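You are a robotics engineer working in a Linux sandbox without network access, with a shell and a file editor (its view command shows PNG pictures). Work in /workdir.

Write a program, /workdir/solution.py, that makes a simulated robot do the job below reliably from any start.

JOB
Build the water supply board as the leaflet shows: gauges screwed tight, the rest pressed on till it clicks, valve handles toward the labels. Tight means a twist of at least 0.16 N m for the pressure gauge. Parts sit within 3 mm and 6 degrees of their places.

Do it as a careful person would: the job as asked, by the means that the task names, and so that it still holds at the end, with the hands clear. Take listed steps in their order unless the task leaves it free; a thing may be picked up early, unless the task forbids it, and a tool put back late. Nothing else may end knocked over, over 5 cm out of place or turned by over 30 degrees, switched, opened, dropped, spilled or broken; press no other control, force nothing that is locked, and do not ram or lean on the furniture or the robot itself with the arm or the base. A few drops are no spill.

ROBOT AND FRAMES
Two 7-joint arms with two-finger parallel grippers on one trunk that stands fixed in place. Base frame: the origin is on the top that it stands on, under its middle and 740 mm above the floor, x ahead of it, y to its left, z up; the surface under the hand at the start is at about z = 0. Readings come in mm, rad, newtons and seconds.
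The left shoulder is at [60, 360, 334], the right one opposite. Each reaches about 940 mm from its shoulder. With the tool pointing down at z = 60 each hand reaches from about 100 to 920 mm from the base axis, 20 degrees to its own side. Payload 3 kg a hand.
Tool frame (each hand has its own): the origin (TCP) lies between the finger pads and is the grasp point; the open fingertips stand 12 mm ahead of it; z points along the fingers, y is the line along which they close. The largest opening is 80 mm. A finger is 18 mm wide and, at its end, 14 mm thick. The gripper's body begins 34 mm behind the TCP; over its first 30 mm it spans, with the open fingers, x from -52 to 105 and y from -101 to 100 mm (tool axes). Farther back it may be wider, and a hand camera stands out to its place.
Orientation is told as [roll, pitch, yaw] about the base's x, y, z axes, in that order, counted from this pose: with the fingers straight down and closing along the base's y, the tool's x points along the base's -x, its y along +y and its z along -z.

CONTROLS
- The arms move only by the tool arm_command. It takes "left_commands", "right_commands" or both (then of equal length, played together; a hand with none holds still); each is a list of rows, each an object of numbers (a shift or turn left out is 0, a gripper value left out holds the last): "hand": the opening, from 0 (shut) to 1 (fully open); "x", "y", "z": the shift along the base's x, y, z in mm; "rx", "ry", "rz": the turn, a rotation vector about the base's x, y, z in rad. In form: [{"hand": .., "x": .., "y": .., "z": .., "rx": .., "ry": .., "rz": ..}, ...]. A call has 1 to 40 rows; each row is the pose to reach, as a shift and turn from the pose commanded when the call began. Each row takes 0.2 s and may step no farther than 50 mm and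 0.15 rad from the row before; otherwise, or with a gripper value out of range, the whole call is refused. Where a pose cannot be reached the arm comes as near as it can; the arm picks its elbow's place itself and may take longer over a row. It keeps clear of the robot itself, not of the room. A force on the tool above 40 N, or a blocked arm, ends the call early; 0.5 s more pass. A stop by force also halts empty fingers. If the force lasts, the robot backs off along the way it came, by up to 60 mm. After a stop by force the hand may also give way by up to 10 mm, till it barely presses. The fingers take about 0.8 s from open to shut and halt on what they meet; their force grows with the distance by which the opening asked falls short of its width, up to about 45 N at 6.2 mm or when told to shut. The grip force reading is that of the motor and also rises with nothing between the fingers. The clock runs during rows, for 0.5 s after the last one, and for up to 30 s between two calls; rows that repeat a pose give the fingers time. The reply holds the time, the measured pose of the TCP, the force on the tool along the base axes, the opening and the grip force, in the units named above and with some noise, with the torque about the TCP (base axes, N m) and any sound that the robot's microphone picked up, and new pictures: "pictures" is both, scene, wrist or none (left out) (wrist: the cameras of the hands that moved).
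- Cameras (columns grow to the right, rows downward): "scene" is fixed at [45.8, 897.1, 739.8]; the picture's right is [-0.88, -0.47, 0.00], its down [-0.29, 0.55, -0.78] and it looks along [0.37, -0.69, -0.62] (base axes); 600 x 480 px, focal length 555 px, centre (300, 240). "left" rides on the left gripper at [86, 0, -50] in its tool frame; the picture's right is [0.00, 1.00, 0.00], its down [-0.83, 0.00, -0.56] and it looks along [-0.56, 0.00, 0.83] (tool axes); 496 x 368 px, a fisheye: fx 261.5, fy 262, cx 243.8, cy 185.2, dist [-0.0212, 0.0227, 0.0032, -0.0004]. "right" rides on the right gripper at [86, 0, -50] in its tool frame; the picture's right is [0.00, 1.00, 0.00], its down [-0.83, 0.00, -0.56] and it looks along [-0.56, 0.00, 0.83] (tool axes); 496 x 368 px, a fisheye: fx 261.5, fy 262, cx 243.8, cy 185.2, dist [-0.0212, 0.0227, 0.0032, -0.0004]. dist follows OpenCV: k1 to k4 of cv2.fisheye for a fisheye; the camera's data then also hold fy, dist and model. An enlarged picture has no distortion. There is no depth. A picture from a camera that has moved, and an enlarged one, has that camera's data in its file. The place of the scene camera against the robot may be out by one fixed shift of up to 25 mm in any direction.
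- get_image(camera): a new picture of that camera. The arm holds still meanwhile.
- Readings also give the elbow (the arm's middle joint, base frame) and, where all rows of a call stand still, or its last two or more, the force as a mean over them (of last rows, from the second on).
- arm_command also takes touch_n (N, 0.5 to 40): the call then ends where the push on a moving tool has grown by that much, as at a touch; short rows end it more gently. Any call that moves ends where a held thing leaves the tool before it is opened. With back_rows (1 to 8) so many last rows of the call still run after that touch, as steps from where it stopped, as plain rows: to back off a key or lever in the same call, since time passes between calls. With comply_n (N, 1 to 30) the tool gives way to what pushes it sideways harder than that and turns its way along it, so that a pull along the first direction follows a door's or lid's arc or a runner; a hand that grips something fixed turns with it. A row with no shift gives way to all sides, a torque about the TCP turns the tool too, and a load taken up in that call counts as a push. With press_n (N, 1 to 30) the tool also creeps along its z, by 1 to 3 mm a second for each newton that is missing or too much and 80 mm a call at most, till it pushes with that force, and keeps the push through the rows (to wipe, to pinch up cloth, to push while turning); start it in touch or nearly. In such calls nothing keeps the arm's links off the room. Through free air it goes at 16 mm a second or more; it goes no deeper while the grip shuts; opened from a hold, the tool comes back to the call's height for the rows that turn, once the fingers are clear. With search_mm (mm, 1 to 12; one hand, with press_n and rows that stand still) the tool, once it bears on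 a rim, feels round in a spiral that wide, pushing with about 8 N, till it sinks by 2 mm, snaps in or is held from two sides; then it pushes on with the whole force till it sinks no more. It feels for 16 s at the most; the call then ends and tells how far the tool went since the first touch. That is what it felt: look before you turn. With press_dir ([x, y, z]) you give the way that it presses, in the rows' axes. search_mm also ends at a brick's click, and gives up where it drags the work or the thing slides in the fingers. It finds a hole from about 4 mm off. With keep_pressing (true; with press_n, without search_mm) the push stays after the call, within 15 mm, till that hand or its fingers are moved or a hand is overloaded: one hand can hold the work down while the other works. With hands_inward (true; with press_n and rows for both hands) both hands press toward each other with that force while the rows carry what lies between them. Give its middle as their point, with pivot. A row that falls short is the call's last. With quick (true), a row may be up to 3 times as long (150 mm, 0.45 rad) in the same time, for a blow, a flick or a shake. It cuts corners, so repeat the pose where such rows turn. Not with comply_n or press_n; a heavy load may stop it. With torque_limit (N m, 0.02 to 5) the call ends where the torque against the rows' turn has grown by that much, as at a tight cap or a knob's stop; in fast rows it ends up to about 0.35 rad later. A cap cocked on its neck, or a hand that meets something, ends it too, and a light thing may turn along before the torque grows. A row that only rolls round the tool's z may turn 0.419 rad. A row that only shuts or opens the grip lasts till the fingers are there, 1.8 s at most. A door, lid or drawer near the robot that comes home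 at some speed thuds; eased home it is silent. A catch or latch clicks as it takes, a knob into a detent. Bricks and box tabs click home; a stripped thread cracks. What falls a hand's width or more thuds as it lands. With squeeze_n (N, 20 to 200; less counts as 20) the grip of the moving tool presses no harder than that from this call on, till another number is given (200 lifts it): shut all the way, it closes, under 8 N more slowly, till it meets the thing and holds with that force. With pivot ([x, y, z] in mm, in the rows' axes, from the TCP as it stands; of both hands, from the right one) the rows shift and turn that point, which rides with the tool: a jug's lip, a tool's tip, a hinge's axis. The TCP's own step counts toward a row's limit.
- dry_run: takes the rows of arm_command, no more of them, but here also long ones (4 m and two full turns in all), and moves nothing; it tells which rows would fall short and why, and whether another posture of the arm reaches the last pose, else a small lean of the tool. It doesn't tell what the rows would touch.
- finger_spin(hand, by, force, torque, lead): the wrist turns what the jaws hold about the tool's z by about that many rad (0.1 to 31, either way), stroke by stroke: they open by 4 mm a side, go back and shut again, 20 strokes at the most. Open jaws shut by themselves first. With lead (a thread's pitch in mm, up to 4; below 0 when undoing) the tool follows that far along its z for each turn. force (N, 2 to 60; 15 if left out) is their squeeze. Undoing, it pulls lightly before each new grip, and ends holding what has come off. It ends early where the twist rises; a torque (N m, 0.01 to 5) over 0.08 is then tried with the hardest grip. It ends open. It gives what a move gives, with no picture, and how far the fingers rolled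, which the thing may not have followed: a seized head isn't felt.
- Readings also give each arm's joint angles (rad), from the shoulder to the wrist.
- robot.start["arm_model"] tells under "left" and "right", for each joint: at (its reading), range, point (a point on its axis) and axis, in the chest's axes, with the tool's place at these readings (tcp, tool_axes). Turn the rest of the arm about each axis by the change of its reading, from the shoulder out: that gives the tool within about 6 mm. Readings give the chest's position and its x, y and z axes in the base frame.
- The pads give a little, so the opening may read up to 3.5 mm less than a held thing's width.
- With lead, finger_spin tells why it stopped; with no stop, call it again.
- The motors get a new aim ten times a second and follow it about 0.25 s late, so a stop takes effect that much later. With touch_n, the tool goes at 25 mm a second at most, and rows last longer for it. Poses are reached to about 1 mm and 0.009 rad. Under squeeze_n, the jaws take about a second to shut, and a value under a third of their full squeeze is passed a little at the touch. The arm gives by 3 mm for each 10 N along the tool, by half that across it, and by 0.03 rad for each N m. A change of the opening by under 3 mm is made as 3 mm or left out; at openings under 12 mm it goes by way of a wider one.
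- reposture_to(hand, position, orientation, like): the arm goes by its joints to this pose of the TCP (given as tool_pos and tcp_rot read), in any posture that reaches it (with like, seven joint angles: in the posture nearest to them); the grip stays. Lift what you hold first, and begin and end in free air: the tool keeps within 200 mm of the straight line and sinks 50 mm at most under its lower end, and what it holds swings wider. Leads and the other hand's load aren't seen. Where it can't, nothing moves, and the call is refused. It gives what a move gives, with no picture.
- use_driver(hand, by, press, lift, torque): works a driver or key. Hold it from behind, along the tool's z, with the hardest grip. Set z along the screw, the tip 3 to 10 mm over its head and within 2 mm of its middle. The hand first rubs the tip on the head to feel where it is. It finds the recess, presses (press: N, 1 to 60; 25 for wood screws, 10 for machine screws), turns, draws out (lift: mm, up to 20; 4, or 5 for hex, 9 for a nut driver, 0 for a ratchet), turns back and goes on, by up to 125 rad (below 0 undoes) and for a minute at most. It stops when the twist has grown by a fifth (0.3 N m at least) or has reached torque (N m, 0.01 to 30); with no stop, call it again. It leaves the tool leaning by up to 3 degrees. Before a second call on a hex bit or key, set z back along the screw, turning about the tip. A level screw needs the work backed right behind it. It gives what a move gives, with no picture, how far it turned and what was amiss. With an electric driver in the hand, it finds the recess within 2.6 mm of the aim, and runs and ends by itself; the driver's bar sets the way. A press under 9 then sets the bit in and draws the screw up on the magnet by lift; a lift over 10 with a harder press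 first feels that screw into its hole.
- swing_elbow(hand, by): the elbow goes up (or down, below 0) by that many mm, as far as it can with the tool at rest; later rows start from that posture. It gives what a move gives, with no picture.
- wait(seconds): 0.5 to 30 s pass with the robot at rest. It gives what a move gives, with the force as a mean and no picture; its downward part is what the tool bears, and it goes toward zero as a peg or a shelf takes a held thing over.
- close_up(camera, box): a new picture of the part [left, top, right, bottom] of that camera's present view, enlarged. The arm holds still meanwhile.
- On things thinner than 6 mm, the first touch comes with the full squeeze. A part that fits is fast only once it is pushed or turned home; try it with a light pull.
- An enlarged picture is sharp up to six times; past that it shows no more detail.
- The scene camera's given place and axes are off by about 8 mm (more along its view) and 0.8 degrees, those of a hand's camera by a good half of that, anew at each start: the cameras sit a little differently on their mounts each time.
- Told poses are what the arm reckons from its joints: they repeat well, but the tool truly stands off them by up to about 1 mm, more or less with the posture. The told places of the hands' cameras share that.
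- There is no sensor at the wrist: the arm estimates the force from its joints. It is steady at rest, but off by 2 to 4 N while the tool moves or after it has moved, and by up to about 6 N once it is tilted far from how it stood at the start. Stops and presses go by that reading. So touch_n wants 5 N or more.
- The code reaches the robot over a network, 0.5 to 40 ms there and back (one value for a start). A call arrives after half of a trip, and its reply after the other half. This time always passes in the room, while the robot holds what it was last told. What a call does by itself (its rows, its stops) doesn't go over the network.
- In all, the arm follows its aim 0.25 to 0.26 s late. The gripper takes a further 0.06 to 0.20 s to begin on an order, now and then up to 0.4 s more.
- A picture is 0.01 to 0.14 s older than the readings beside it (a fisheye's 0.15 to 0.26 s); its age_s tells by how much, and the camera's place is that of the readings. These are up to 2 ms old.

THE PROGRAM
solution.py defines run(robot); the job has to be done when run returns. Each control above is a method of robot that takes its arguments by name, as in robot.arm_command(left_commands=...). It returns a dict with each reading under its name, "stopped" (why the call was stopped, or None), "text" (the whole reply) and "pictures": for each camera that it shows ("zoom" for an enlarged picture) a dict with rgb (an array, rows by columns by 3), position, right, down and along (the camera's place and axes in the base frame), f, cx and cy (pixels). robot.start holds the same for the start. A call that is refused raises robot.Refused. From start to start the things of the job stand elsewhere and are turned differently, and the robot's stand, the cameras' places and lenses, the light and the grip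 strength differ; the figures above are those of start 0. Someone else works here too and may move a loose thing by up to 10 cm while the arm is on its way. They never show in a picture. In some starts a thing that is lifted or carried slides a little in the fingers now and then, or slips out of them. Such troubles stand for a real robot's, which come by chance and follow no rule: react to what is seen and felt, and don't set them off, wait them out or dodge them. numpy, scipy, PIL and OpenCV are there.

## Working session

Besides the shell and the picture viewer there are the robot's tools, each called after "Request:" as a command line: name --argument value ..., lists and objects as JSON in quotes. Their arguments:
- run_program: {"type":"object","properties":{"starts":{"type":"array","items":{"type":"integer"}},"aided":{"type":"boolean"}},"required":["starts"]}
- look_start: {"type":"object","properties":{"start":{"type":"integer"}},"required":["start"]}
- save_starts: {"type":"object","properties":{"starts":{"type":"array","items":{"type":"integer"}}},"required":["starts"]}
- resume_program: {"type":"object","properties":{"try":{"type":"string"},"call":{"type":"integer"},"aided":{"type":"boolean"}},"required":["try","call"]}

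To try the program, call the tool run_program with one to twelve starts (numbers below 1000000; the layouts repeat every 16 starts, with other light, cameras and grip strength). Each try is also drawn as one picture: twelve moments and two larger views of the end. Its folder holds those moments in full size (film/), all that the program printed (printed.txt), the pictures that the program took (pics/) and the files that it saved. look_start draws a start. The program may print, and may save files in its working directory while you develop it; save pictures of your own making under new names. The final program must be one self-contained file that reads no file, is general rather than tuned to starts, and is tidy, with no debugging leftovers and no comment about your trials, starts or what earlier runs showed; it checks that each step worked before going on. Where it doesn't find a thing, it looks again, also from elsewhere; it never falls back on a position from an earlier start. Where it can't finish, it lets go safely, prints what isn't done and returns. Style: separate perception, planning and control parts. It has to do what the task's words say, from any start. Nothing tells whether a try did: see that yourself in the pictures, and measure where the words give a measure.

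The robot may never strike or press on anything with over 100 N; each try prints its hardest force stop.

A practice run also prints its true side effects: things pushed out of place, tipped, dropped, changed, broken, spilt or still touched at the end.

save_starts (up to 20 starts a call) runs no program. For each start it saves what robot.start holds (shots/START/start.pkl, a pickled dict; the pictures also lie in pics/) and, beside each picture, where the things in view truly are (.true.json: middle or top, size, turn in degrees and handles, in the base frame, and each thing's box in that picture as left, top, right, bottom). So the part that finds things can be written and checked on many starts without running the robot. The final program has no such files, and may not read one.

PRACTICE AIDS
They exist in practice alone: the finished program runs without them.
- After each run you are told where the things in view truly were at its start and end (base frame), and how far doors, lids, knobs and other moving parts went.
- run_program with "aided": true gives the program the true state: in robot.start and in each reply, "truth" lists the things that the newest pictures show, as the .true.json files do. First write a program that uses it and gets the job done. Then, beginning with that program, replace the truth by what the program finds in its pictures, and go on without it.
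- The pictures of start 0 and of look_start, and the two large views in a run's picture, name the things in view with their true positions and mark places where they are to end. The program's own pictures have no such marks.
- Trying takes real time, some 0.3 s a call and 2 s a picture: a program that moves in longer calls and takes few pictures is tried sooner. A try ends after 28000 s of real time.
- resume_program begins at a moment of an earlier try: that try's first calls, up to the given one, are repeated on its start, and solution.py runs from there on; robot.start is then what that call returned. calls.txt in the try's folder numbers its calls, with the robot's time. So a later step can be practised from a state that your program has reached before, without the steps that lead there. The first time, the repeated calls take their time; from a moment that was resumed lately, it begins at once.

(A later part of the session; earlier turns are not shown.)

Request:
run_program --starts '[120,121,122,123,124,125,126,127,128,129,130,131]'

```text
start 120: the program ran to its end; ended at 1662 s after 1045 calls; force stops 1, the hardest at 40 N; side effects: none; picture: runs/045_start120/film.png
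truly, at the start (base frame, mm): cold water header middle [533.0, -352.0, 32.0], turned 159.0 degrees; hot water header middle [325.0, -196.0, 32.0], turned 0.0 degrees; pressure gauge middle [312.0, 530.0, 22.0], turned 104.0 degrees; pressure gauge middle [465.0, -7.0, 22.0], turned 169.0 degrees; cold ball valve middle [327.0, 297.0, 24.0], turned 43.0 degrees; cold ball valve middle [183.0, 192.0, 15.0], turned 21.0 degrees; cold ball valve middle [234.0, 314.0, 21.0], turned 166.0 degrees; hot ball valve middle [476.0, 107.0, 19.0], turned 16.0 degrees; hot ball valve middle [480.0, 536.0, 15.0], turned -163.0 degrees; brass end stop middle [516.0, 216.0, 12.0], turned 69.0 degrees; brass end stop middle [615.0, 363.0, 12.0], turned -7.0 degrees; brass end stop middle [119.0, 171.0, 12.0], turned -155.0 degrees; leaflet middle [639.0, 45.0, 193.0], turned -90.0 degrees; leaflet middle [991.0, -175.0, 233.0], turned 90.0 degrees; fitting pegboard middle [367.0, 377.0, 10.0], turned -90.0 degrees
truly, at the end (base frame, mm): cold water header middle [274.0, 45.0, 62.0], turned -90.0 degrees; hot water header middle [386.0, 45.0, 62.0], turned -90.0 degrees; pressure gauge middle [386.0, 163.0, 89.0], turned -129.0 degrees; pressure gauge middle [274.0, 163.0, 89.0], turned -151.0 degrees; cold ball valve middle [266.0, -27.0, 111.0], turned -91.0 degrees; cold ball valve middle [266.0, 93.0, 111.0], turned -92.0 degrees; cold ball valve middle [266.0, -87.0, 111.0], turned -91.0 degrees; hot ball valve middle [378.0, -27.0, 111.0], turned -89.0 degrees; hot ball valve middle [378.0, 93.0, 111.0], turned -91.0 degrees; brass end stop middle [386.0, -87.0, 88.0], turned 125.0 degrees; brass end stop middle [386.0, 33.0, 88.0], turned 31.0 degrees; brass end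 stop middle [274.0, 33.0, 88.0], turned -69.0 degrees
Setback: the end stop has moved.
Setback: the red valve slipped out of the left hand.
The water supply board is built.

start 121: the program ran to its end; ended at 2056 s after 1223 calls; force stops 1, the hardest at 40 N; side effects: none; picture: runs/045_start121/film.png
truly, at the start (base frame, mm): cold water header middle [454.0, -488.0, 32.0], turned -11.0 degrees; hot water header middle [385.0, -356.0, 32.0], turned 3.0 degrees; pressure gauge middle [530.0, 315.0, 22.0], turned 93.0 degrees; pressure gauge middle [469.0, 93.0, 24.0], turned 179.0 degrees; cold ball valve middle [255.0, 379.0, 15.0], turned 154.0 degrees; cold ball valve middle [379.0, 178.0, 24.0], turned 127.0 degrees; cold ball valve middle [722.0, 243.0, 15.0], turned 13.0 degrees; hot ball valve middle [307.0, 148.0, 24.0], turned -120.0 degrees; hot ball valve middle [150.0, 229.0, 15.0], turned -117.0 degrees; brass end stop middle [465.0, 389.0, 12.0], turned -71.0 degrees; brass end stop middle [586.0, 192.0, 12.0], turned -140.0 degrees; brass end stop middle [511.0, -6.0, 12.0], turned -71.0 degrees; leaflet middle [639.0, -105.0, 193.0], turned -90.0 degrees; fitting pegboard middle [346.0, 225.0, 10.0], turned -92.0 degrees; leaflet middle [991.0, -325.0, 233.0], turned 90.0 degrees
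truly, at the end (base frame, mm): cold water header middle [274.0, -105.0, 62.0], turned -90.0 degrees; hot water header middle [386.0, -105.0, 62.0], turned -90.0 degrees; pressure gauge middle [274.0, 13.0, 89.0], turned 100.0 degrees; pressure gauge middle [386.0, 13.0, 89.0], turned -37.0 degrees; cold ball valve middle [266.0, -177.0, 111.0], turned -91.0 degrees; cold ball valve middle [266.0, -57.0, 111.0], turned -89.0 degrees; cold ball valve middle [266.0, -237.0, 111.0], turned -91.0 degrees; hot ball valve middle [378.0, -57.0, 111.0], turned -90.0 degrees; hot ball valve middle [378.0, -177.0, 111.0], turned -91.0 degrees; brass end stop middle [386.0, -117.0, 88.0], turned -50.0 degrees; brass end stop middle [386.0, -237.0, 88.0], turned 164.0 degrees; brass end stop middle [274.0, -117.0, 88.0], turned -133.0 degrees
Setback: the gauge slipped out of the left hand.
The water supply board is built.

start 122: the program ran to its end; ended at 1734 s after 1059 calls; force stops 2, the hardest at 40 N; side effects: none; picture: runs/045_start122/film.png
truly, at the start (base frame, mm): cold water header middle [243.0, -567.0, 32.0], turned -169.0 degrees; hot water header middle [426.0, -441.0, 32.0], turned -172.0 degrees; pressure gauge middle [427.0, 370.0, 22.0], turned 44.0 degrees; pressure gauge middle [423.0, -19.0, 22.0], turned 104.0 degrees; cold ball valve middle [173.0, 89.0, 18.0], turned -121.0 degrees; cold ball valve middle [220.0, 312.0, 17.0], turned -117.0 degrees; cold ball valve middle [355.0, 81.0, 23.0], turned 120.0 degrees; hot ball valve middle [43.0, 79.0, 15.0], turned -144.0 degrees; hot ball valve middle [597.0, 110.0, 15.0], turned -77.0 degrees; brass end stop middle [298.0, 136.0, 21.0], turned 173.0 degrees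; brass end stop middle [395.0, 225.0, 21.0], turned 10.0 degrees; brass end stop middle [81.0, 222.0, 12.0], turned 57.0 degrees; leaflet middle [591.0, -166.0, 193.0], turned -91.0 degrees; panel schedule middle [941.0, 65.0, 233.0], turned 90.0 degrees
truly, at the end (base frame, mm): cold water header middle [224.0, -155.0, 62.0], turned -90.0 degrees; hot water header middle [336.0, -155.0, 62.0], turned -90.0 degrees; pressure gauge middle [336.0, -37.0, 89.0], turned 98.0 degrees; pressure gauge middle [224.0, -37.0, 89.0], turned 51.0 degrees; cold ball valve middle [216.0, -227.0, 111.0], turned -91.0 degrees; cold ball valve middle [216.0, -287.0, 111.0], turned -89.0 degrees; cold ball valve middle [216.0, -107.0, 111.0], turned -90.0 degrees; hot ball valve middle [328.0, -227.0, 111.0], turned -90.0 degrees; hot ball valve middle [328.0, -107.0, 111.0], turned -88.0 degrees; brass end stop middle [224.0, -167.0, 88.0], turned 151.0 degrees; brass end stop middle [336.0, -167.0, 88.0], turned 111.0 degrees; brass end stop middle [336.0, -287.0, 88.0], turned -165.0 degrees
The water supply board is built.

start 123: the program ran to its end; ended at 1724 s after 1091 calls; force stops 3, the hardest at 40 N; side effects: none; picture: runs/045_start123/film.png
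truly, at the start (base frame, mm): cold water header middle [395.0, -411.0, 32.0], turned -177.0 degrees; hot water header middle [370.0, -277.0, 32.0], turned -11.0 degrees; pressure gauge middle [458.0, 162.0, 22.0], turned 70.0 degrees; pressure gauge middle [481.0, -8.0, 22.0], turned -28.0 degrees; cold ball valve middle [379.0, 240.0, 21.0], turned -148.0 degrees; cold ball valve middle [465.0, 304.0, 24.0], turned 153.0 degrees; cold ball valve middle [555.0, 346.0, 15.0], turned 34.0 degrees; hot ball valve middle [254.0, 498.0, 15.0], turned -132.0 degrees; hot ball valve middle [236.0, 285.0, 21.0], turned 105.0 degrees; brass end stop middle [367.0, 459.0, 17.0], turned 86.0 degrees; brass end stop middle [454.0, 435.0, 21.0], turned 117.0 degrees; brass end stop middle [523.0, 201.0, 12.0], turned -92.0 degrees; leaflet middle [639.0, -5.0, 193.0], turned -90.0 degrees; fitting pegboard middle [365.0, 340.0, 10.0], turned -90.0 degrees; leaflet middle [991.0, -225.0, 233.0], turned 90.0 degrees
truly, at the end (base frame, mm): cold water header middle [274.0, -5.0, 62.0], turned -90.0 degrees; hot water header middle [386.0, -5.0, 62.0], turned -90.0 degrees; pressure gauge middle [274.0, 113.0, 89.0], turned 143.0 degrees; pressure gauge middle [386.0, 113.0, 89.0], turned -47.0 degrees; cold ball valve middle [266.0, 43.0, 111.0], turned -91.0 degrees; cold ball valve middle [266.0, -77.0, 111.0], turned -91.0 degrees; cold ball valve middle [266.0, -137.0, 111.0], turned -90.0 degrees; hot ball valve middle [378.0, -77.0, 111.0], turned -91.0 degrees; hot ball valve middle [378.0, 43.0, 111.0], turned -90.0 degrees; brass end stop middle [274.0, -17.0, 88.0], turned 50.0 degrees; brass end stop middle [386.0, -137.0, 88.0], turned -163.0 degrees
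Setback: the gauge slipped out of the left hand.
The water supply board is built.

start 124: the program ran to its end; ended at 1833 s after 1172 calls; force stops 0; side effects: none; picture: runs/045_start124/film.png
truly, at the start (base frame, mm): cold water header middle [446.0, -316.0, 32.0], turned 155.0 degrees; hot water header middle [254.0, -174.0, 32.0], turned -178.0 degrees; pressure gauge middle [83.0, 508.0, 22.0], turned 41.0 degrees; pressure gauge middle [312.0, 618.0, 22.0], turned -178.0 degrees; cold ball valve middle [426.0, 453.0, 24.0], turned -27.0 degrees; cold ball valve middle [651.0, 489.0, 15.0], turned 62.0 degrees; cold ball valve middle [464.0, 97.0, 22.0], turned -35.0 degrees; hot ball valve middle [488.0, 316.0, 15.0], turned -29.0 degrees; hot ball valve middle [360.0, 332.0, 26.0], turned 14.0 degrees; brass end stop middle [392.0, 598.0, 12.0], turned -85.0 degrees; brass end stop middle [534.0, 560.0, 12.0], turned -150.0 degrees; brass end stop middle [340.0, 466.0, 21.0], turned 9.0 degrees; leaflet middle [639.0, 95.0, 193.0], turned -90.0 degrees; fitting pegboard middle [365.0, 440.0, 10.0], turned -90.0 degrees
truly, at the end (base frame, mm): cold water header middle [274.0, 95.0, 62.0], turned -90.0 degrees; hot water header middle [386.0, 95.0, 62.0], turned -90.0 degrees; pressure gauge middle [274.0, 213.0, 89.0], turned -27.0 degrees; pressure gauge middle [386.0, 213.0, 89.0], turned -161.0 degrees; cold ball valve middle [266.0, 143.0, 111.0], turned -90.0 degrees; cold ball valve middle [266.0, -37.0, 111.0], turned -90.0 degrees; cold ball valve middle [266.0, 23.0, 111.0], turned -89.0 degrees; hot ball valve middle [378.0, 23.0, 111.0], turned -91.0 degrees; hot ball valve middle [378.0, 143.0, 111.0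], turned -90.0 degrees; brass end stop middle [386.0, -37.0, 88.0], turned -153.0 degrees; brass end stop middle [386.0, 83.0, 88.0], turned 180.0 degrees; brass end stop middle [274.0, 83.0, 88.0], turned -140.0 degrees
Setback: the blue header slipped out of the right hand.
Setback: the end stop slipped out of the left hand.
The water supply board is built.

start 125: the program ran to its end; ended at 2064 s after 1385 calls; force stops 0; side effects: none; picture: runs/045_start125/film.png
truly, at the start (base frame, mm): 
truly, at the end (base frame, mm): cold water header middle [274.0, -105.0, 62.0], turned -90.0 degrees; hot water header middle [386.0, -105.0, 62.0], turned -90.0 degrees; pressure gauge middle [274.0, 13.0, 89.0], turned 10.0 degrees; pressure gauge middle [386.0, 13.0, 89.0], turned 52.0 degrees; cold ball valve middle [266.0, -57.0, 111.0], turned -89.0 degrees; cold ball valve middle [266.0, -177.0, 111.0], turned -92.0 degrees; cold ball valve middle [266.0, -237.0, 111.0], turned -89.0 degrees; hot ball valve middle [378.0, -57.0, 111.0], turned -90.0 degrees; hot ball valve middle [378.0, -177.0, 111.0], turned -90.0 degrees; brass end stop middle [274.0, -117.0, 88.0], turned 176.0 degrees; brass end stop middle [386.0, -117.0, 88.0], turned 148.0 degrees; brass end stop middle [386.0, -237.0, 88.0], turned -72.0 degrees
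Setback: the red header slipped out of the right hand.
Setback: the end stop has moved.
The water supply board is built.

start 126: the program ran to its end; ended at 1804 s after 1102 calls; force stops 1, the hardest at 40 N; side effects: none; picture: runs/045_start126/film.png
truly, at the start (base frame, mm): cold water header middle [457.0, -471.0, 32.0], turned 14.0 degrees; hot water header middle [455.0, -359.0, 32.0], turned -2.0 degrees; pressure gauge middle [589.0, 162.0, 22.0], turned 174.0 degrees; pressure gauge middle [305.0, 419.0, 22.0], turned -167.0 degrees; cold ball valve middle [330.0, 216.0, 29.0], turned -31.0 degrees; cold ball valve middle [10.0, 191.0, 15.0], turned 167.0 degrees; cold ball valve middle [318.0, 130.0, 20.0], turned -112.0 degrees; hot ball valve middle [189.0, 101.0, 22.0], turned -153.0 degrees; hot ball valve middle [306.0, 300.0, 24.0], turned 29.0 degrees; brass end stop middle [106.0, 107.0, 12.0], turned -133.0 degrees; brass end stop middle [517.0, 63.0, 12.0], turned -96.0 degrees; brass end stop middle [481.0, 224.0, 21.0], turned 18.0 degrees; leaflet middle [639.0, -105.0, 193.0], turned -90.0 degrees; fitting pegboard middle [365.0, 240.0, 10.0], turned -90.0 degrees; leaflet middle [991.0, -325.0, 233.0], turned 90.0 degrees
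truly, at the end (base frame, mm): cold water header middle [274.0, -105.0, 62.0], turned -90.0 degrees; hot water header middle [386.0, -105.0, 62.0], turned -90.0 degrees; pressure gauge middle [386.0, 13.0, 89.0], turned 137.0 degrees; pressure gauge middle [274.0, 13.0, 89.0], turned -60.0 degrees; cold ball valve middle [266.0, -177.0, 111.0], turned -90.0 degrees; cold ball valve middle [266.0, -237.0, 111.0], turned -92.0 degrees; cold ball valve middle [266.0, -57.0, 111.0], turned -90.0 degrees; hot ball valve middle [378.0, -57.0, 111.0], turned -89.0 degrees; hot ball valve middle [378.0, -177.0, 111.0], turned -91.0 degrees; brass end stop middle [386.0, -237.0, 88.0], turned -18.0 degrees; brass end stop middle [386.0, -117.0, 88.0], turned -176.0 degrees; brass end stop middle [274.0, -117.0, 88.0], turned 76.0 degrees
The water supply board is built.

start 127: the program ran to its end; ended at 1706 s after 1100 calls; force stops 0; side effects: none; picture: runs/045_start127/film.png
truly, at the start (base frame, mm): cold water header middle [317.0, -478.0, 32.0], turned 145.0 degrees; hot water header middle [358.0, -299.0, 32.0], turned 171.0 degrees; pressure gauge middle [645.0, 378.0, 22.0], turned -49.0 degrees; pressure gauge middle [107.0, 106.0, 22.0], turned -99.0 degrees; cold ball valve middle [322.0, 206.0, 24.0], turned -177.0 degrees; cold ball valve middle [514.0, 528.0, 15.0], turned 60.0 degrees; cold ball valve middle [464.0, 283.0, 24.0], turned -36.0 degrees; hot ball valve middle [267.0, 304.0, 24.0], turned 134.0 degrees; hot ball valve middle [468.0, 98.0, 21.0], turned 9.0 degrees; brass end stop middle [410.0, 338.0, 21.0], turned 132.0 degrees; brass end stop middle [492.0, 362.0, 21.0], turned -152.0 degrees; leaflet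 middle [639.0, -55.0, 193.0], turned -90.0 degrees; fitting pegboard middle [365.0, 290.0, 10.0], turned -90.0 degrees
truly, at the end (base frame, mm): cold water header middle [274.0, -55.0, 62.0], turned -90.0 degrees; hot water header middle [386.0, -55.0, 62.0], turned -90.0 degrees; pressure gauge middle [386.0, 63.0, 89.0], turned 168.0 degrees; pressure gauge middle [274.0, 63.0, 89.0], turned -177.0 degrees; cold ball valve middle [266.0, -7.0, 111.0], turned -89.0 degrees; cold ball valve middle [266.0, -187.0, 111.0], turned -89.0 degrees; cold ball valve middle [266.0, -127.0, 111.0], turned -88.0 degrees; hot ball valve middle [378.0, -127.0, 111.0], turned -89.0 degrees; hot ball valve middle [378.0, -7.0, 111.0], turned -90.0 degrees; brass end stop middle [386.0, -67.0, 88.0], turned 150.0 degrees; brass end stop middle [274.0, -67.0, 88.0], turned 164.0 degrees; brass end stop middle [386.0, -187.0, 88.0], turned -1.0 degrees
The water supply board is built.

start 128: the program ran to its end; ended at 2118 s after 1358 calls; force stops 2, the hardest at 41 N; side effects: none; picture: runs/045_start128/film.png
truly, at the start (base frame, mm): cold water header middle [452.0, -402.0, 32.0], turned 165.0 degrees; hot water header middle [364.0, -288.0, 32.0], turned 7.0 degrees; pressure gauge middle [605.0, 272.0, 22.0], turned -132.0 degrees; pressure gauge middle [475.0, 1.0, 22.0], turned 123.0 degrees; cold ball valve middle [198.0, 202.0, 15.0], turned -139.0 degrees; cold ball valve middle [488.0, 562.0, 15.0], turned 15.0 degrees; cold ball valve middle [234.0, 273.0, 21.0], turned 121.0 degrees; hot ball valve middle [654.0, 354.0, 15.0], turned 101.0 degrees; hot ball valve middle [335.0, 355.0, 24.0], turned 141.0 degrees; brass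 end stop middle [293.0, 279.0, 21.0], turned 141.0 degrees; brass end stop middle [296.0, 504.0, 12.0], turned -116.0 degrees; brass end stop middle [522.0, 182.0, 12.0], turned -107.0 degrees; leaflet middle [639.0, -4.0, 193.0], turned -91.0 degrees; fitting pegboard middle [365.0, 340.0, 10.0], turned -90.0 degrees
truly, at the end (base frame, mm): cold water header middle [274.0, -5.0, 62.0], turned -90.0 degrees; hot water header middle [386.0, -5.0, 62.0], turned -90.0 degrees; pressure gauge middle [386.0, 113.0, 89.0], turned -175.0 degrees; pressure gauge middle [274.0, 113.0, 89.0], turned 32.0 degrees; cold ball valve middle [266.0, -137.0, 111.0], turned -90.0 degrees; cold ball valve middle [266.0, 43.0, 111.0], turned -91.0 degrees; hot ball valve middle [378.0, -77.0, 111.0], turned -91.0 degrees; hot ball valve middle [378.0, 43.0, 111.0], turned -89.0 degrees; brass end stop middle [274.0, -17.0, 88.0], turned -135.0 degrees; brass end stop middle [386.0, -137.0, 88.0], turned -90.0 degrees
Setback: the gauge has moved.
Setback: the blue valve slipped out of the right hand.
Setback: no blue valve was found.
Setback: the hands found no way to meet.
Setback: the red valve slipped out of the right hand.
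The water supply board is built.

start 129: the program ran to its end; ended at 2598 s after 1704 calls; force stops 1, the hardest at 40 N; side effects: none; picture: runs/045_start129/film.png
truly, at the start (base frame, mm): cold water header middle [306.0, -447.0, 32.0], turned 2.0 degrees; hot water header middle [358.0, -379.0, 32.0], turned -5.0 degrees; pressure gauge middle [476.0, 48.0, 22.0], turned -19.0 degrees; pressure gauge middle [179.0, 29.0, 24.0], turned 95.0 degrees; cold ball valve middle [177.0, 283.0, 15.0], turned 149.0 degrees; cold ball valve middle [471.0, -101.0, 20.0], turned 172.0 degrees; hot ball valve middle [584.0, 221.0, 15.0], turned -8.0 degrees; hot ball valve middle [176.0, 133.0, 15.0], turned 70.0 degrees; brass end stop middle [442.0, 419.0, 12.0], turned 74.0 degrees; brass end stop middle [347.0, 171.0, 21.0], turned 39.0 degrees; brass end stop middle [432.0, 226.0, 21.0], turned 178.0 degrees; leaflet middle [635.0, -93.0, 193.0], turned -91.0 degrees; fitting pegboard middle [365.0, 240.0, 10.0], turned -90.0 degrees
truly, at the end (base frame, mm): cold water header middle [274.0, -105.0, 62.0], turned -90.0 degrees; hot water header middle [386.0, -105.0, 62.0], turned -90.0 degrees; pressure gauge middle [274.0, 13.0, 89.0], turned -51.0 degrees; pressure gauge middle [386.0, 13.0, 89.0], turned -80.0 degrees; cold ball valve middle [266.0, -237.0, 111.0], turned -91.0 degrees; cold ball valve middle [266.0, -57.0, 111.0], turned -89.0 degrees; cold ball valve middle [266.0, -177.0, 111.0], turned -91.0 degrees; hot ball valve middle [378.0, -177.0, 111.0], turned -88.0 degrees; hot ball valve middle [378.0, -57.0, 111.0], turned -90.0 degrees; brass end stop middle [386.0, -237.0, 88.0], turned -77.0 degrees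; brass end stop middle [274.0, -117.0, 88.0], turned 112.0 degrees; brass end stop middle [386.0, -117.0, 88.0], turned 168.0 degrees
Setback: the end stop slipped out of the left hand.
Setback: no end stop was found.
Setback: no end stop was found.
Setback: the blue valve slipped out of the right hand.
Setback: the blue valve slipped out of the right hand.
The water supply board is built.

start 130: the program ran to its end; ended at 1747 s after 1077 calls; force stops 1, the hardest at 40 N; side effects: none; picture: runs/045_start130/film.png
truly, at the start (base frame, mm): cold water header middle [264.0, -597.0, 32.0], turned 163.0 degrees; hot water header middle [229.0, -475.0, 32.0], turned 8.0 degrees; pressure gauge middle [511.0, 264.0, 22.0], turned 170.0 degrees; pressure gauge middle [415.0, 180.0, 31.0], turned 151.0 degrees; cold ball valve middle [239.0, 70.0, 24.0], turned 10.0 degrees; cold ball valve middle [250.0, 311.0, 16.0], turned -136.0 degrees; hot ball valve middle [322.0, 64.0, 25.0], turned 31.0 degrees; brass end stop middle [453.0, 4.0, 12.0], turned 70.0 degrees; brass end stop middle [431.0, 337.0, 12.0], turned 180.0 degrees; brass end stop middle [455.0, 66.0, 12.0], turned 66.0 degrees; leaflet middle [589.0, -155.0, 193.0], turned -90.0 degrees; fitting pegboard middle [315.0, 190.0, 10.0], turned -90.0 degrees; panel schedule middle [941.0, 65.0, 233.0], turned 90.0 degrees; leaflet middle [941.0, -375.0, 233.0], turned 90.0 degrees
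truly, at the end (base frame, mm): cold water header middle [224.0, -155.0, 62.0], turned -90.0 degrees; hot water header middle [336.0, -155.0, 62.0], turned -90.0 degrees; pressure gauge middle [336.0, -37.0, 89.0], turned 117.0 degrees; pressure gauge middle [224.0, -37.0, 89.0], turned 54.0 degrees; cold ball valve middle [216.0, -227.0, 111.0], turned -91.0 degrees; cold ball valve middle [216.0, -107.0, 111.0], turned -90.0 degrees; cold ball valve middle [216.0, -287.0, 111.0], turned -90.0 degrees; hot ball valve middle [328.0, -107.0, 111.0], turned -91.0 degrees; hot ball valve middle [328.0, -227.0, 111.0], turned -89.0 degrees; brass end stop middle [224.0, -167.0, 88.0], turned -142.0 degrees; brass end stop middle [336.0, -167.0, 88.0], turned 148.0 degrees; brass end stop middle [336.0, -287.0, 88.0], turned 89.0 degrees
The water supply board is built.

start 131: the program ran to its end; ended at 1418 s after 907 calls; force stops 0; side effects: none; picture: runs/045_start131/film.png
truly, at the start (base frame, mm): cold water header middle [308.0, -532.0, 32.0], turned -6.0 degrees; hot water header middle [479.0, -299.0, 32.0], turned 90.0 degrees; pressure gauge middle [424.0, 240.0, 31.0], turned 176.0 degrees; pressure gauge middle [480.0, 30.0, 22.0], turned -1.0 degrees; cold ball valve middle [468.0, 382.0, 15.0], turned 174.0 degrees; cold ball valve middle [154.0, 262.0, 15.0], turned 85.0 degrees; cold ball valve middle [492.0, 209.0, 24.0], turned -165.0 degrees; hot ball valve middle [443.0, 338.0, 17.0], turned 50.0 degrees; hot ball valve middle [176.0, 92.0, 15.0], turned 139.0 degrees; brass end stop middle [260.0, 287.0, 12.0], turned -68.0 degrees; brass end stop middle [311.0, 309.0, 21.0], turned 24.0 degrees; brass end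 stop middle [241.0, 331.0, 12.0], turned 58.0 degrees; leaflet middle [639.0, -105.0, 193.0], turned -90.0 degrees; fitting pegboard middle [421.0, 219.0, 10.0], turned -94.0 degrees
truly, at the end (base frame, mm): cold water header middle [274.0, -105.0, 62.0], turned -90.0 degrees; hot water header middle [386.0, -105.0, 62.0], turned -90.0 degrees; pressure gauge middle [386.0, 13.0, 89.0], turned -149.0 degrees; pressure gauge middle [274.0, 13.0, 89.0], turned -41.0 degrees; cold ball valve middle [266.0, -237.0, 111.0], turned -93.0 degrees; cold ball valve middle [266.0, -177.0, 111.0], turned -91.0 degrees; cold ball valve middle [266.0, -57.0, 111.0], turned -89.0 degrees; hot ball valve middle [378.0, -177.0, 111.0], turned -91.0 degrees; hot ball valve middle [378.0, -57.0, 111.0], turned -87.0 degrees; brass end stop middle [386.0, -237.0, 88.0], turned -91.0 degrees; brass end stop middle [274.0, -117.0, 88.0], turned 100.0 degrees; brass end stop middle [386.0, -117.0, 88.0], turned -90.0 degrees
The water supply board is built.
```

```bash
cd /workdir; export OMP_NUM_THREADS=1 OPENBLAS_NUM_THREADS=1; cmp solution.py my/solution_v14.py && echo same; cat dev/t_z4.py; python dev/t_z4.py 045_start123 045_start128; ls runs/045_start128 runs/045_start128/film
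```

```text
same
# the last pictures (the final review) of some tries
import glob,sys,numpy as np,cv2
from PIL import Image
rows=[]
for run in sys.argv[1:]:
    fs=sorted(glob.glob(f'/workdir/runs/{run}/pics/*_*.png'),key=lambda f:int(f.split('/')[-1].split('_')[0]))[-12:]
    ims=[Image.open(f).convert('RGB') for f in fs]
    ims=[cv2.putText(np.array(im.resize((200,200))),run[-3:],(3,16),0,0.55,(255,255,0),2) for im in ims]
    rows+=[np.hstack(ims[:6]),np.hstack(ims[6:])]
Image.fromarray(np.vstack(rows)).save('/workdir/my/z4.png')
runs/045_start128:
calls.txt
film
film.png
pics
printed.txt
solution.py

runs/045_start128/film:
00_0s.png
01_46s.png
02_90s.png
03_143s.png
04_258s.png
05_421s.png
06_683s.png
07_892s.png
08_1099s.png
09_1410s.png
10_1735s.png
11_2118s.png
```

View /workdir/runs/045_start128/film.png

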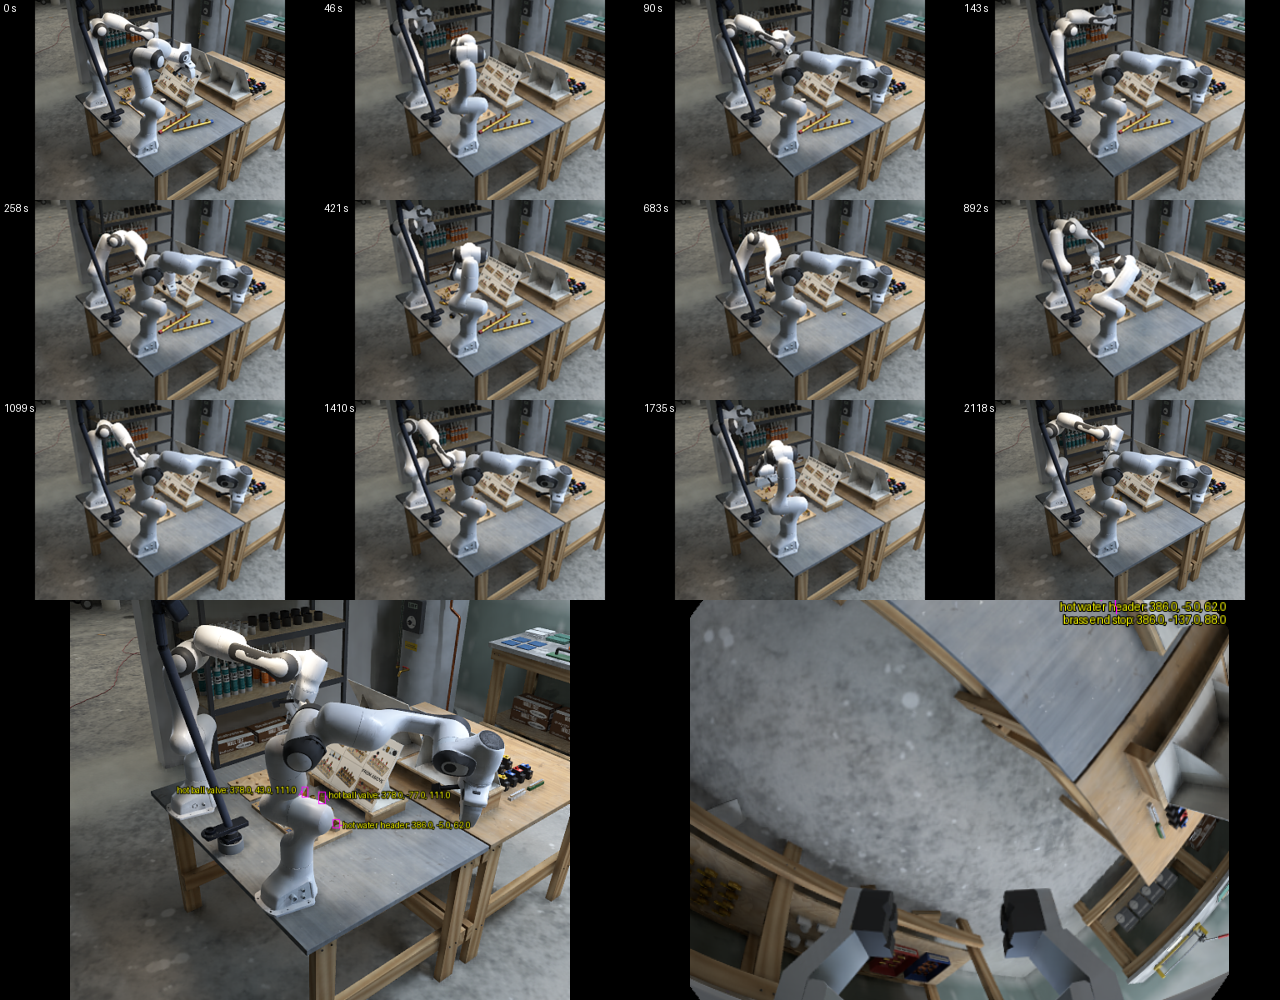

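View /workdir/my/z4.png

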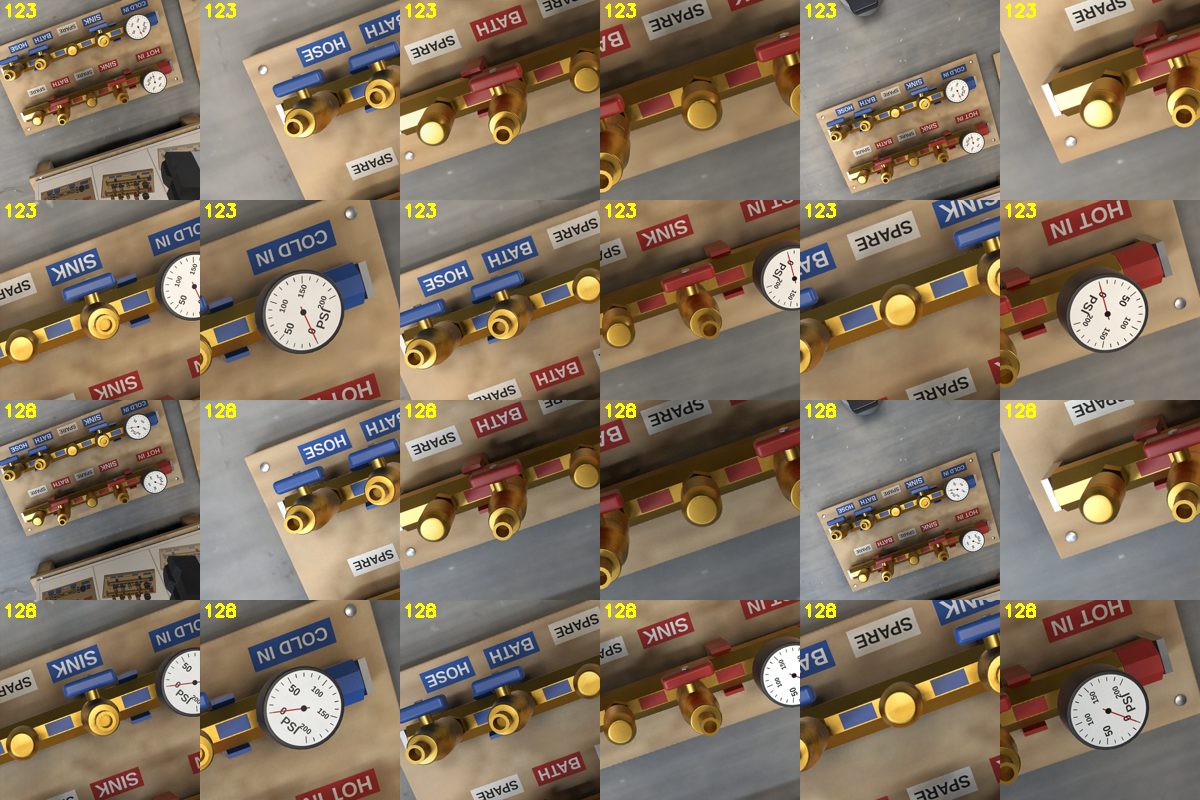

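```bash
cd /workdir; for s in 120 121 122 123 124 125 126 127 128 129 130 131; do f=runs/045_start$s; echo "$s calls $(wc -l < $f/calls.txt)"; done; head -c 1500 runs/045_start128/calls.txt; echo; grep -n "finger_spin" runs/045_start128/calls.txt | cut -c1-400; cat runs/045_start128/printed.txt; grep -n "GAUGE_TORQUE\|GAUGE_TURNS" src/20_models.py
```

```text
120 calls 1045
121 calls 1219
122 calls 1057
123 calls 1089
124 calls 1170
125 calls 1384
126 calls 1101
127 calls 1100
128 calls 1358
129 calls 1702
130 calls 1075
131 calls 906
1 0.0 s get_image
2 0.1 s get_image
3 1.6 s arm_command
4 3.3 s arm_command
5 5.2 s reposture_to
6 7.8 s reposture_to
7 9.4 s reposture_to
8 10.9 s reposture_to
9 10.9 s get_image
10 13.0 s reposture_to
11 14.4 s reposture_to
12 15.9 s reposture_to
13 15.9 s close_up
14 17.5 s reposture_to
15 17.5 s close_up
16 19.2 s reposture_to
17 19.3 s close_up
18 20.9 s reposture_to
19 20.9 s close_up
20 22.3 s reposture_to
21 22.3 s close_up
22 24.0 s reposture_to
23 25.5 s reposture_to
24 27.1 s reposture_to
25 27.1 s close_up
26 28.7 s reposture_to
27 28.7 s close_up
28 30.1 s reposture_to
29 30.1 s close_up
30 31.8 s reposture_to
31 34.5 s reposture_to
32 37.2 s reposture_to
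33 39.8 s reposture_to
34 39.8 s close_up
35 41.3 s reposture_to
36 41.3 s close_up
37 42.7 s reposture_to
38 42.8 s close_up
39 44.3 s reposture_to
40 44.3 s close_up
41 46.5 s reposture_to
42 46.5 s close_up
43 48.3 s reposture_to
44 50.0 s reposture_to
45 50.1 s close_up
46 51.6 s reposture_to
47 51.7 s close_up
48 53.3 s reposture_to
49 53.3 s close_up
50 56.7 s reposture_to
51 58.8 s reposture_to
52 60.5 s reposture_to
53 61.9 s reposture_to
54 64.2 s reposture_to
55 64.2 s close_up
56 64.2 s close_up
57 66.0 s reposture_to
58 67.7 s reposture_to
59 69.3 s reposture_to
60 71.0 s reposture_to
61 72.7 s reposture_to
62 72.7 s close_up
63 72.8 s close_up
64 74.5 s reposture_to
65 74.5 s close_up
66 74.6 s close_up
67 74.6 s close_up
68 74.7 s close_up
69 77.0 s reposture_to
70 77.0 s close_up
71 79.4 s repostu
505:505 804.1 s finger_spin
506:506 829.8 s finger_spin
705:705 1199.3 s finger_spin
Setback: the gauge has moved.
Setback: the blue valve slipped out of the right hand.
Setback: no blue valve was found.
Setback: the hands found no way to meet.
Setback: the red valve slipped out of the right hand.
The water supply board is built.
16:GAUGE_PITCH, GAUGE_TORQUE, GAUGE_TURNS = 1.4, 0.3, 12.0
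```

```bash
cd /workdir; grep -h -v -E "^[0-9]+ [0-9.]+ s [a-z_]+$" runs/045_start*/calls.txt | head -30; ls runs/045_start128/pics | tail -30; cat runs/045_start128/pics/$(ls runs/045_start128/pics | grep json | sort -n | tail -1); sed -n '/^def find_seat(/,/^def [a-z_]*(.*never/p' src/35_perception.py | head -70; sed -n '/^class View/,/^class P/p' src/30_vision.py | head -80
```

```text
928_zoom.json
928_zoom.png
944_zoom.json
944_zoom.png
945_zoom.json
945_zoom.png
960_zoom.json
960_zoom.png
962_zoom.json
962_zoom.png
968_zoom.json
968_zoom.png
979_zoom.json
979_zoom.png
987_zoom.json
987_zoom.png
988_zoom.json
988_zoom.png
990_zoom.json
990_zoom.png
992_zoom.json
992_zoom.png
993_zoom.json
993_zoom.png
995_zoom.json
995_zoom.png
996_zoom.json
996_zoom.png
998_zoom.json
998_zoom.png
{"position": [238.2, 13.9, 522.7], "right": [0.343, 0.9394, -0.0003], "down": [0.9189, -0.3355, 0.2075], "along": [0.1948, -0.0715, -0.9782], "f": 1790.6, "cx": -341.6, "cy": 189.6, "age_s": 0.233}def find_seat(bench, place, view, held=NOTHING):
    """The pose of a place as one view shows it: by the header that it is on, or else by the board's labels."""
    header = bench.fitted.get(HEADER_PLACES[place.row]) if place.kind in FITTINGS else None
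    if header:
        marks, others = header.body.near(bench.seat(place)[:3, 3], 15), bench.things([header])
    else:
        marks = BOARD_LABELS.moved(bench.board)
        others = sum((part.body for part in bench.fitted.values()), BOARD_BASE.moved(bench.board))
    error, score = fit_pose(marks, np.eye(4), [view], others + held, (1.5, 1.5, 0.01, 1e-4, 1e-4, 0.003), (3, 2, 1.2))
    return (error if score > 0.25 else np.eye(4)) @ bench.seat(place)


def find_seated(kind, seat, view, others):
    """The pose of a part on its seat, where it may stand high or turned; None if the view doesn't show it."""
    def fit(start, spin, spans):
        return fit_pose(kind.body, start, [view], others, (0.4, 0.4, 5, 1e-4, 1e-4, spin), spans)

    low, high = (fit(shift(z=height) @ seat, 1e-4 if kind in FITTINGS else 0.2, (8, 5, 3, 2, 1.2))
                 for height in (0, 10))
    T, score = high if high[1] > low[1] + 0.02 else low
    if kind in VALVES.values():
        T, score = fit(find_spin(Part(kind, T), [view], others), 0.2, (3, 2, 2, 1.2))
    return T if score > 0.24 else None


class Tile:
    """A square of the bench and the enlarged pictures taken of it."""

    def __init__(self, centre, half, fixtures):
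        self.centre, self.half, self.fixtures, self.views = centre, half, fixtures, []
        points = Plan(centre, half - 10, (half - 10) / 2.999).points.reshape(-1, 3)
        self.points = points[fixtures.distance(points) > 12]
        self.times_seen = np.zeros(len(self.points))

    def holds(self, point, border=0):
        return np.abs(point - self.centre)[:2].max() < self.half + border

    def unseen(self):
        return self.points[self.times_seen < 2]

    def is_seen(self):
        return len(self.unseen()) <= 2

    def gains_by(self, view):
        """Whether an enlargement of this view would add much."""
        sight, points = view.eye - self.centre, self.unseen()
        if self.is_seen() or unit(sight)[2] < np.sin(52 * DEG) or not view.shows(self.centre, 70):
            return False
        return (all(angle_between(sight, other.eye - self.centre) > 22 * DEG for other in self.views)
                and np.mean(view.shows(points) & ~view.hides(points)) > 0.8)

    def add(self, view):
        self.views.append(view)
        self.times_seen += view.shows(self.points) & ~view.hides(self.points)

    def parts(self, views, known, kinds):
        """The parts of these kinds that lie in the square, and those beside it that leave no doubt.

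        The views, which may be others', serve to pose them. A valve cut off by the border would look like an end stop.
        """
        patch = Patch(self.centre, self.half + 45, 2.5, self.views[:4], known)
        return [part for part in find_parts(patch, views, known, self.fixtures, kinds)
                if self.holds(part.centre, 10) or (part.kind is not STOP and part.certainty > 0.6)]
class View:
    """A hand camera's picture, with the tool's pose at the time, and the robot as it then stood in the way."""

    def __init__(self, picture, tool, calibration, cover=NOTHING):
        self.rgb = np.ascontiguousarray(picture['rgb'])
        self.tool, self.calibration, self.cover = tool, calibration, cover
        self.focal = np.array([picture['f'], picture.get('fy', picture['f'])], float)
        self.middle = np.array([picture['cx'], picture['cy']], float) - 0.5
        self.lens = picture.get('dist') if picture.get('model') == 'fisheye' else None
        self.size = np.array(self.rgb.shape[1::-1])
        self.level = np.log(np.median(self.rgb[::4, ::4, 1]) + 6.0)
        self.update()

    def update(self):
        self.frame = self.tool @ CAMERA_MOUNT @ nudge(self.calibration.offset)
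        self.eye = self.frame[:3, 3]

    def uncovered(self):
        view = copy.copy(self)
        view.cover = NOTHING
        return view

    def project(self, points):
        q = (points - self.eye) @ self.frame[:3, :3]
        if self.lens is None:
            return q[..., :2] / np.maximum(q[..., 2:], 1e-3) * self.focal + self.middle
        angle = np.minimum(np.arctan2(np.linalg.norm(q[..., :2], axis=-1), q[..., 2]), 1.6)
        radius = angle * np.polyval([*self.lens[::-1], 1], angle ** 2)
        return unit(q[..., :2]) * radius[..., None] * self.focal + self.middle

    def shows(self, points, border=2):
        uv = self.project(points)
        return ((uv >= border) & (uv <= self.size - 1 - border)).all(-1)

    def hides(self, points):
        return self.cover.blocks(self.eye, points)

    def grain(self, point):
        """The size of a pixel at that point."""
        return np.linalg.norm(point - self.eye) / self.focal[0]

    def sample(self, points, blur=0.0):
        """The colours at a two-dimensional array of points, blurred by so many pixels."""
        uv = self.project(points).astype(np.float32)
        rgb = cv2.GaussianBlur(self.rgb, (0, 0), blur) if blur > 0.5 else self.rgb
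        return cv2.remap(rgb, uv[..., 0], uv[..., 1], cv2.INTER_LINEAR, borderMode=cv2.BORDER_REPLICATE)

    def colours(self, points, blur=0.0):
        return classify(self.sample(points, blur), self.calibration.cast, self.level)


def classify(rgb, cast, level):
    """How much each pixel looks like each material, from 0 to 1."""
    logs = np.log(rgb + np.float32(6)) - cast.astype(np.float32)
    red, yellow = logs[..., 0] - logs[..., 1], logs[..., 1] - logs[..., 2]
    light = logs[..., 1] - np.float32(level)
    glare = ramp(rgb[..., 0].astype(np.float32), 235, 252)
    plain = ramp(np.hypot(red, yellow), 0.45, 0.2)
    brass = ramp(yellow - red + 0.15 * glare, 0.18, 0.42) * ramp(yellow + 0.3 * glare, 0.3, 0.5)
    return {'brass': brass,
            'bore': np.maximum(brass, ramp(light, -0.4, -1.0)),
            'copper': ramp(red, 0.3, 0.45) * ramp(yellow, 0.12, 0.3) * ramp(yellow - red, 0.35, 0.15),
            'red': ramp(red - 0.8 * yellow, 0.2, 0.5),
            'blue': ramp(-red - yellow, 0.25, 0.55),
            'wood': ramp(red + yellow, 0.15, 0.35) * ramp(red + yellow, 0.95, 0.7),
            'black': ramp(light, 0.0, -0.9) * plain,
            'white': ramp(light, -0.1, 0.5) * plain,
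            'paper': ramp(red + yellow, 0.42, 0.12)}


def outlines(body, eye, project):
    """The solids from far to near, boards first, each with the corners on its outline and their projections."""
    found = []
    depth = np.linalg.norm(body.centres - eye, axis=1) + [1e4 * (s.colour == 'wood') for s in body.solids]
    for k in np.argsort(-depth):
        solid = body.solids[k]
        flat = project(solid.corners)
        hull = cv2.convexHull(flat.astype(np.float32), returnPoints=False)[:, 0]
        found.append((solid, solid.corners[hull], flat[hull]))
    return found
```

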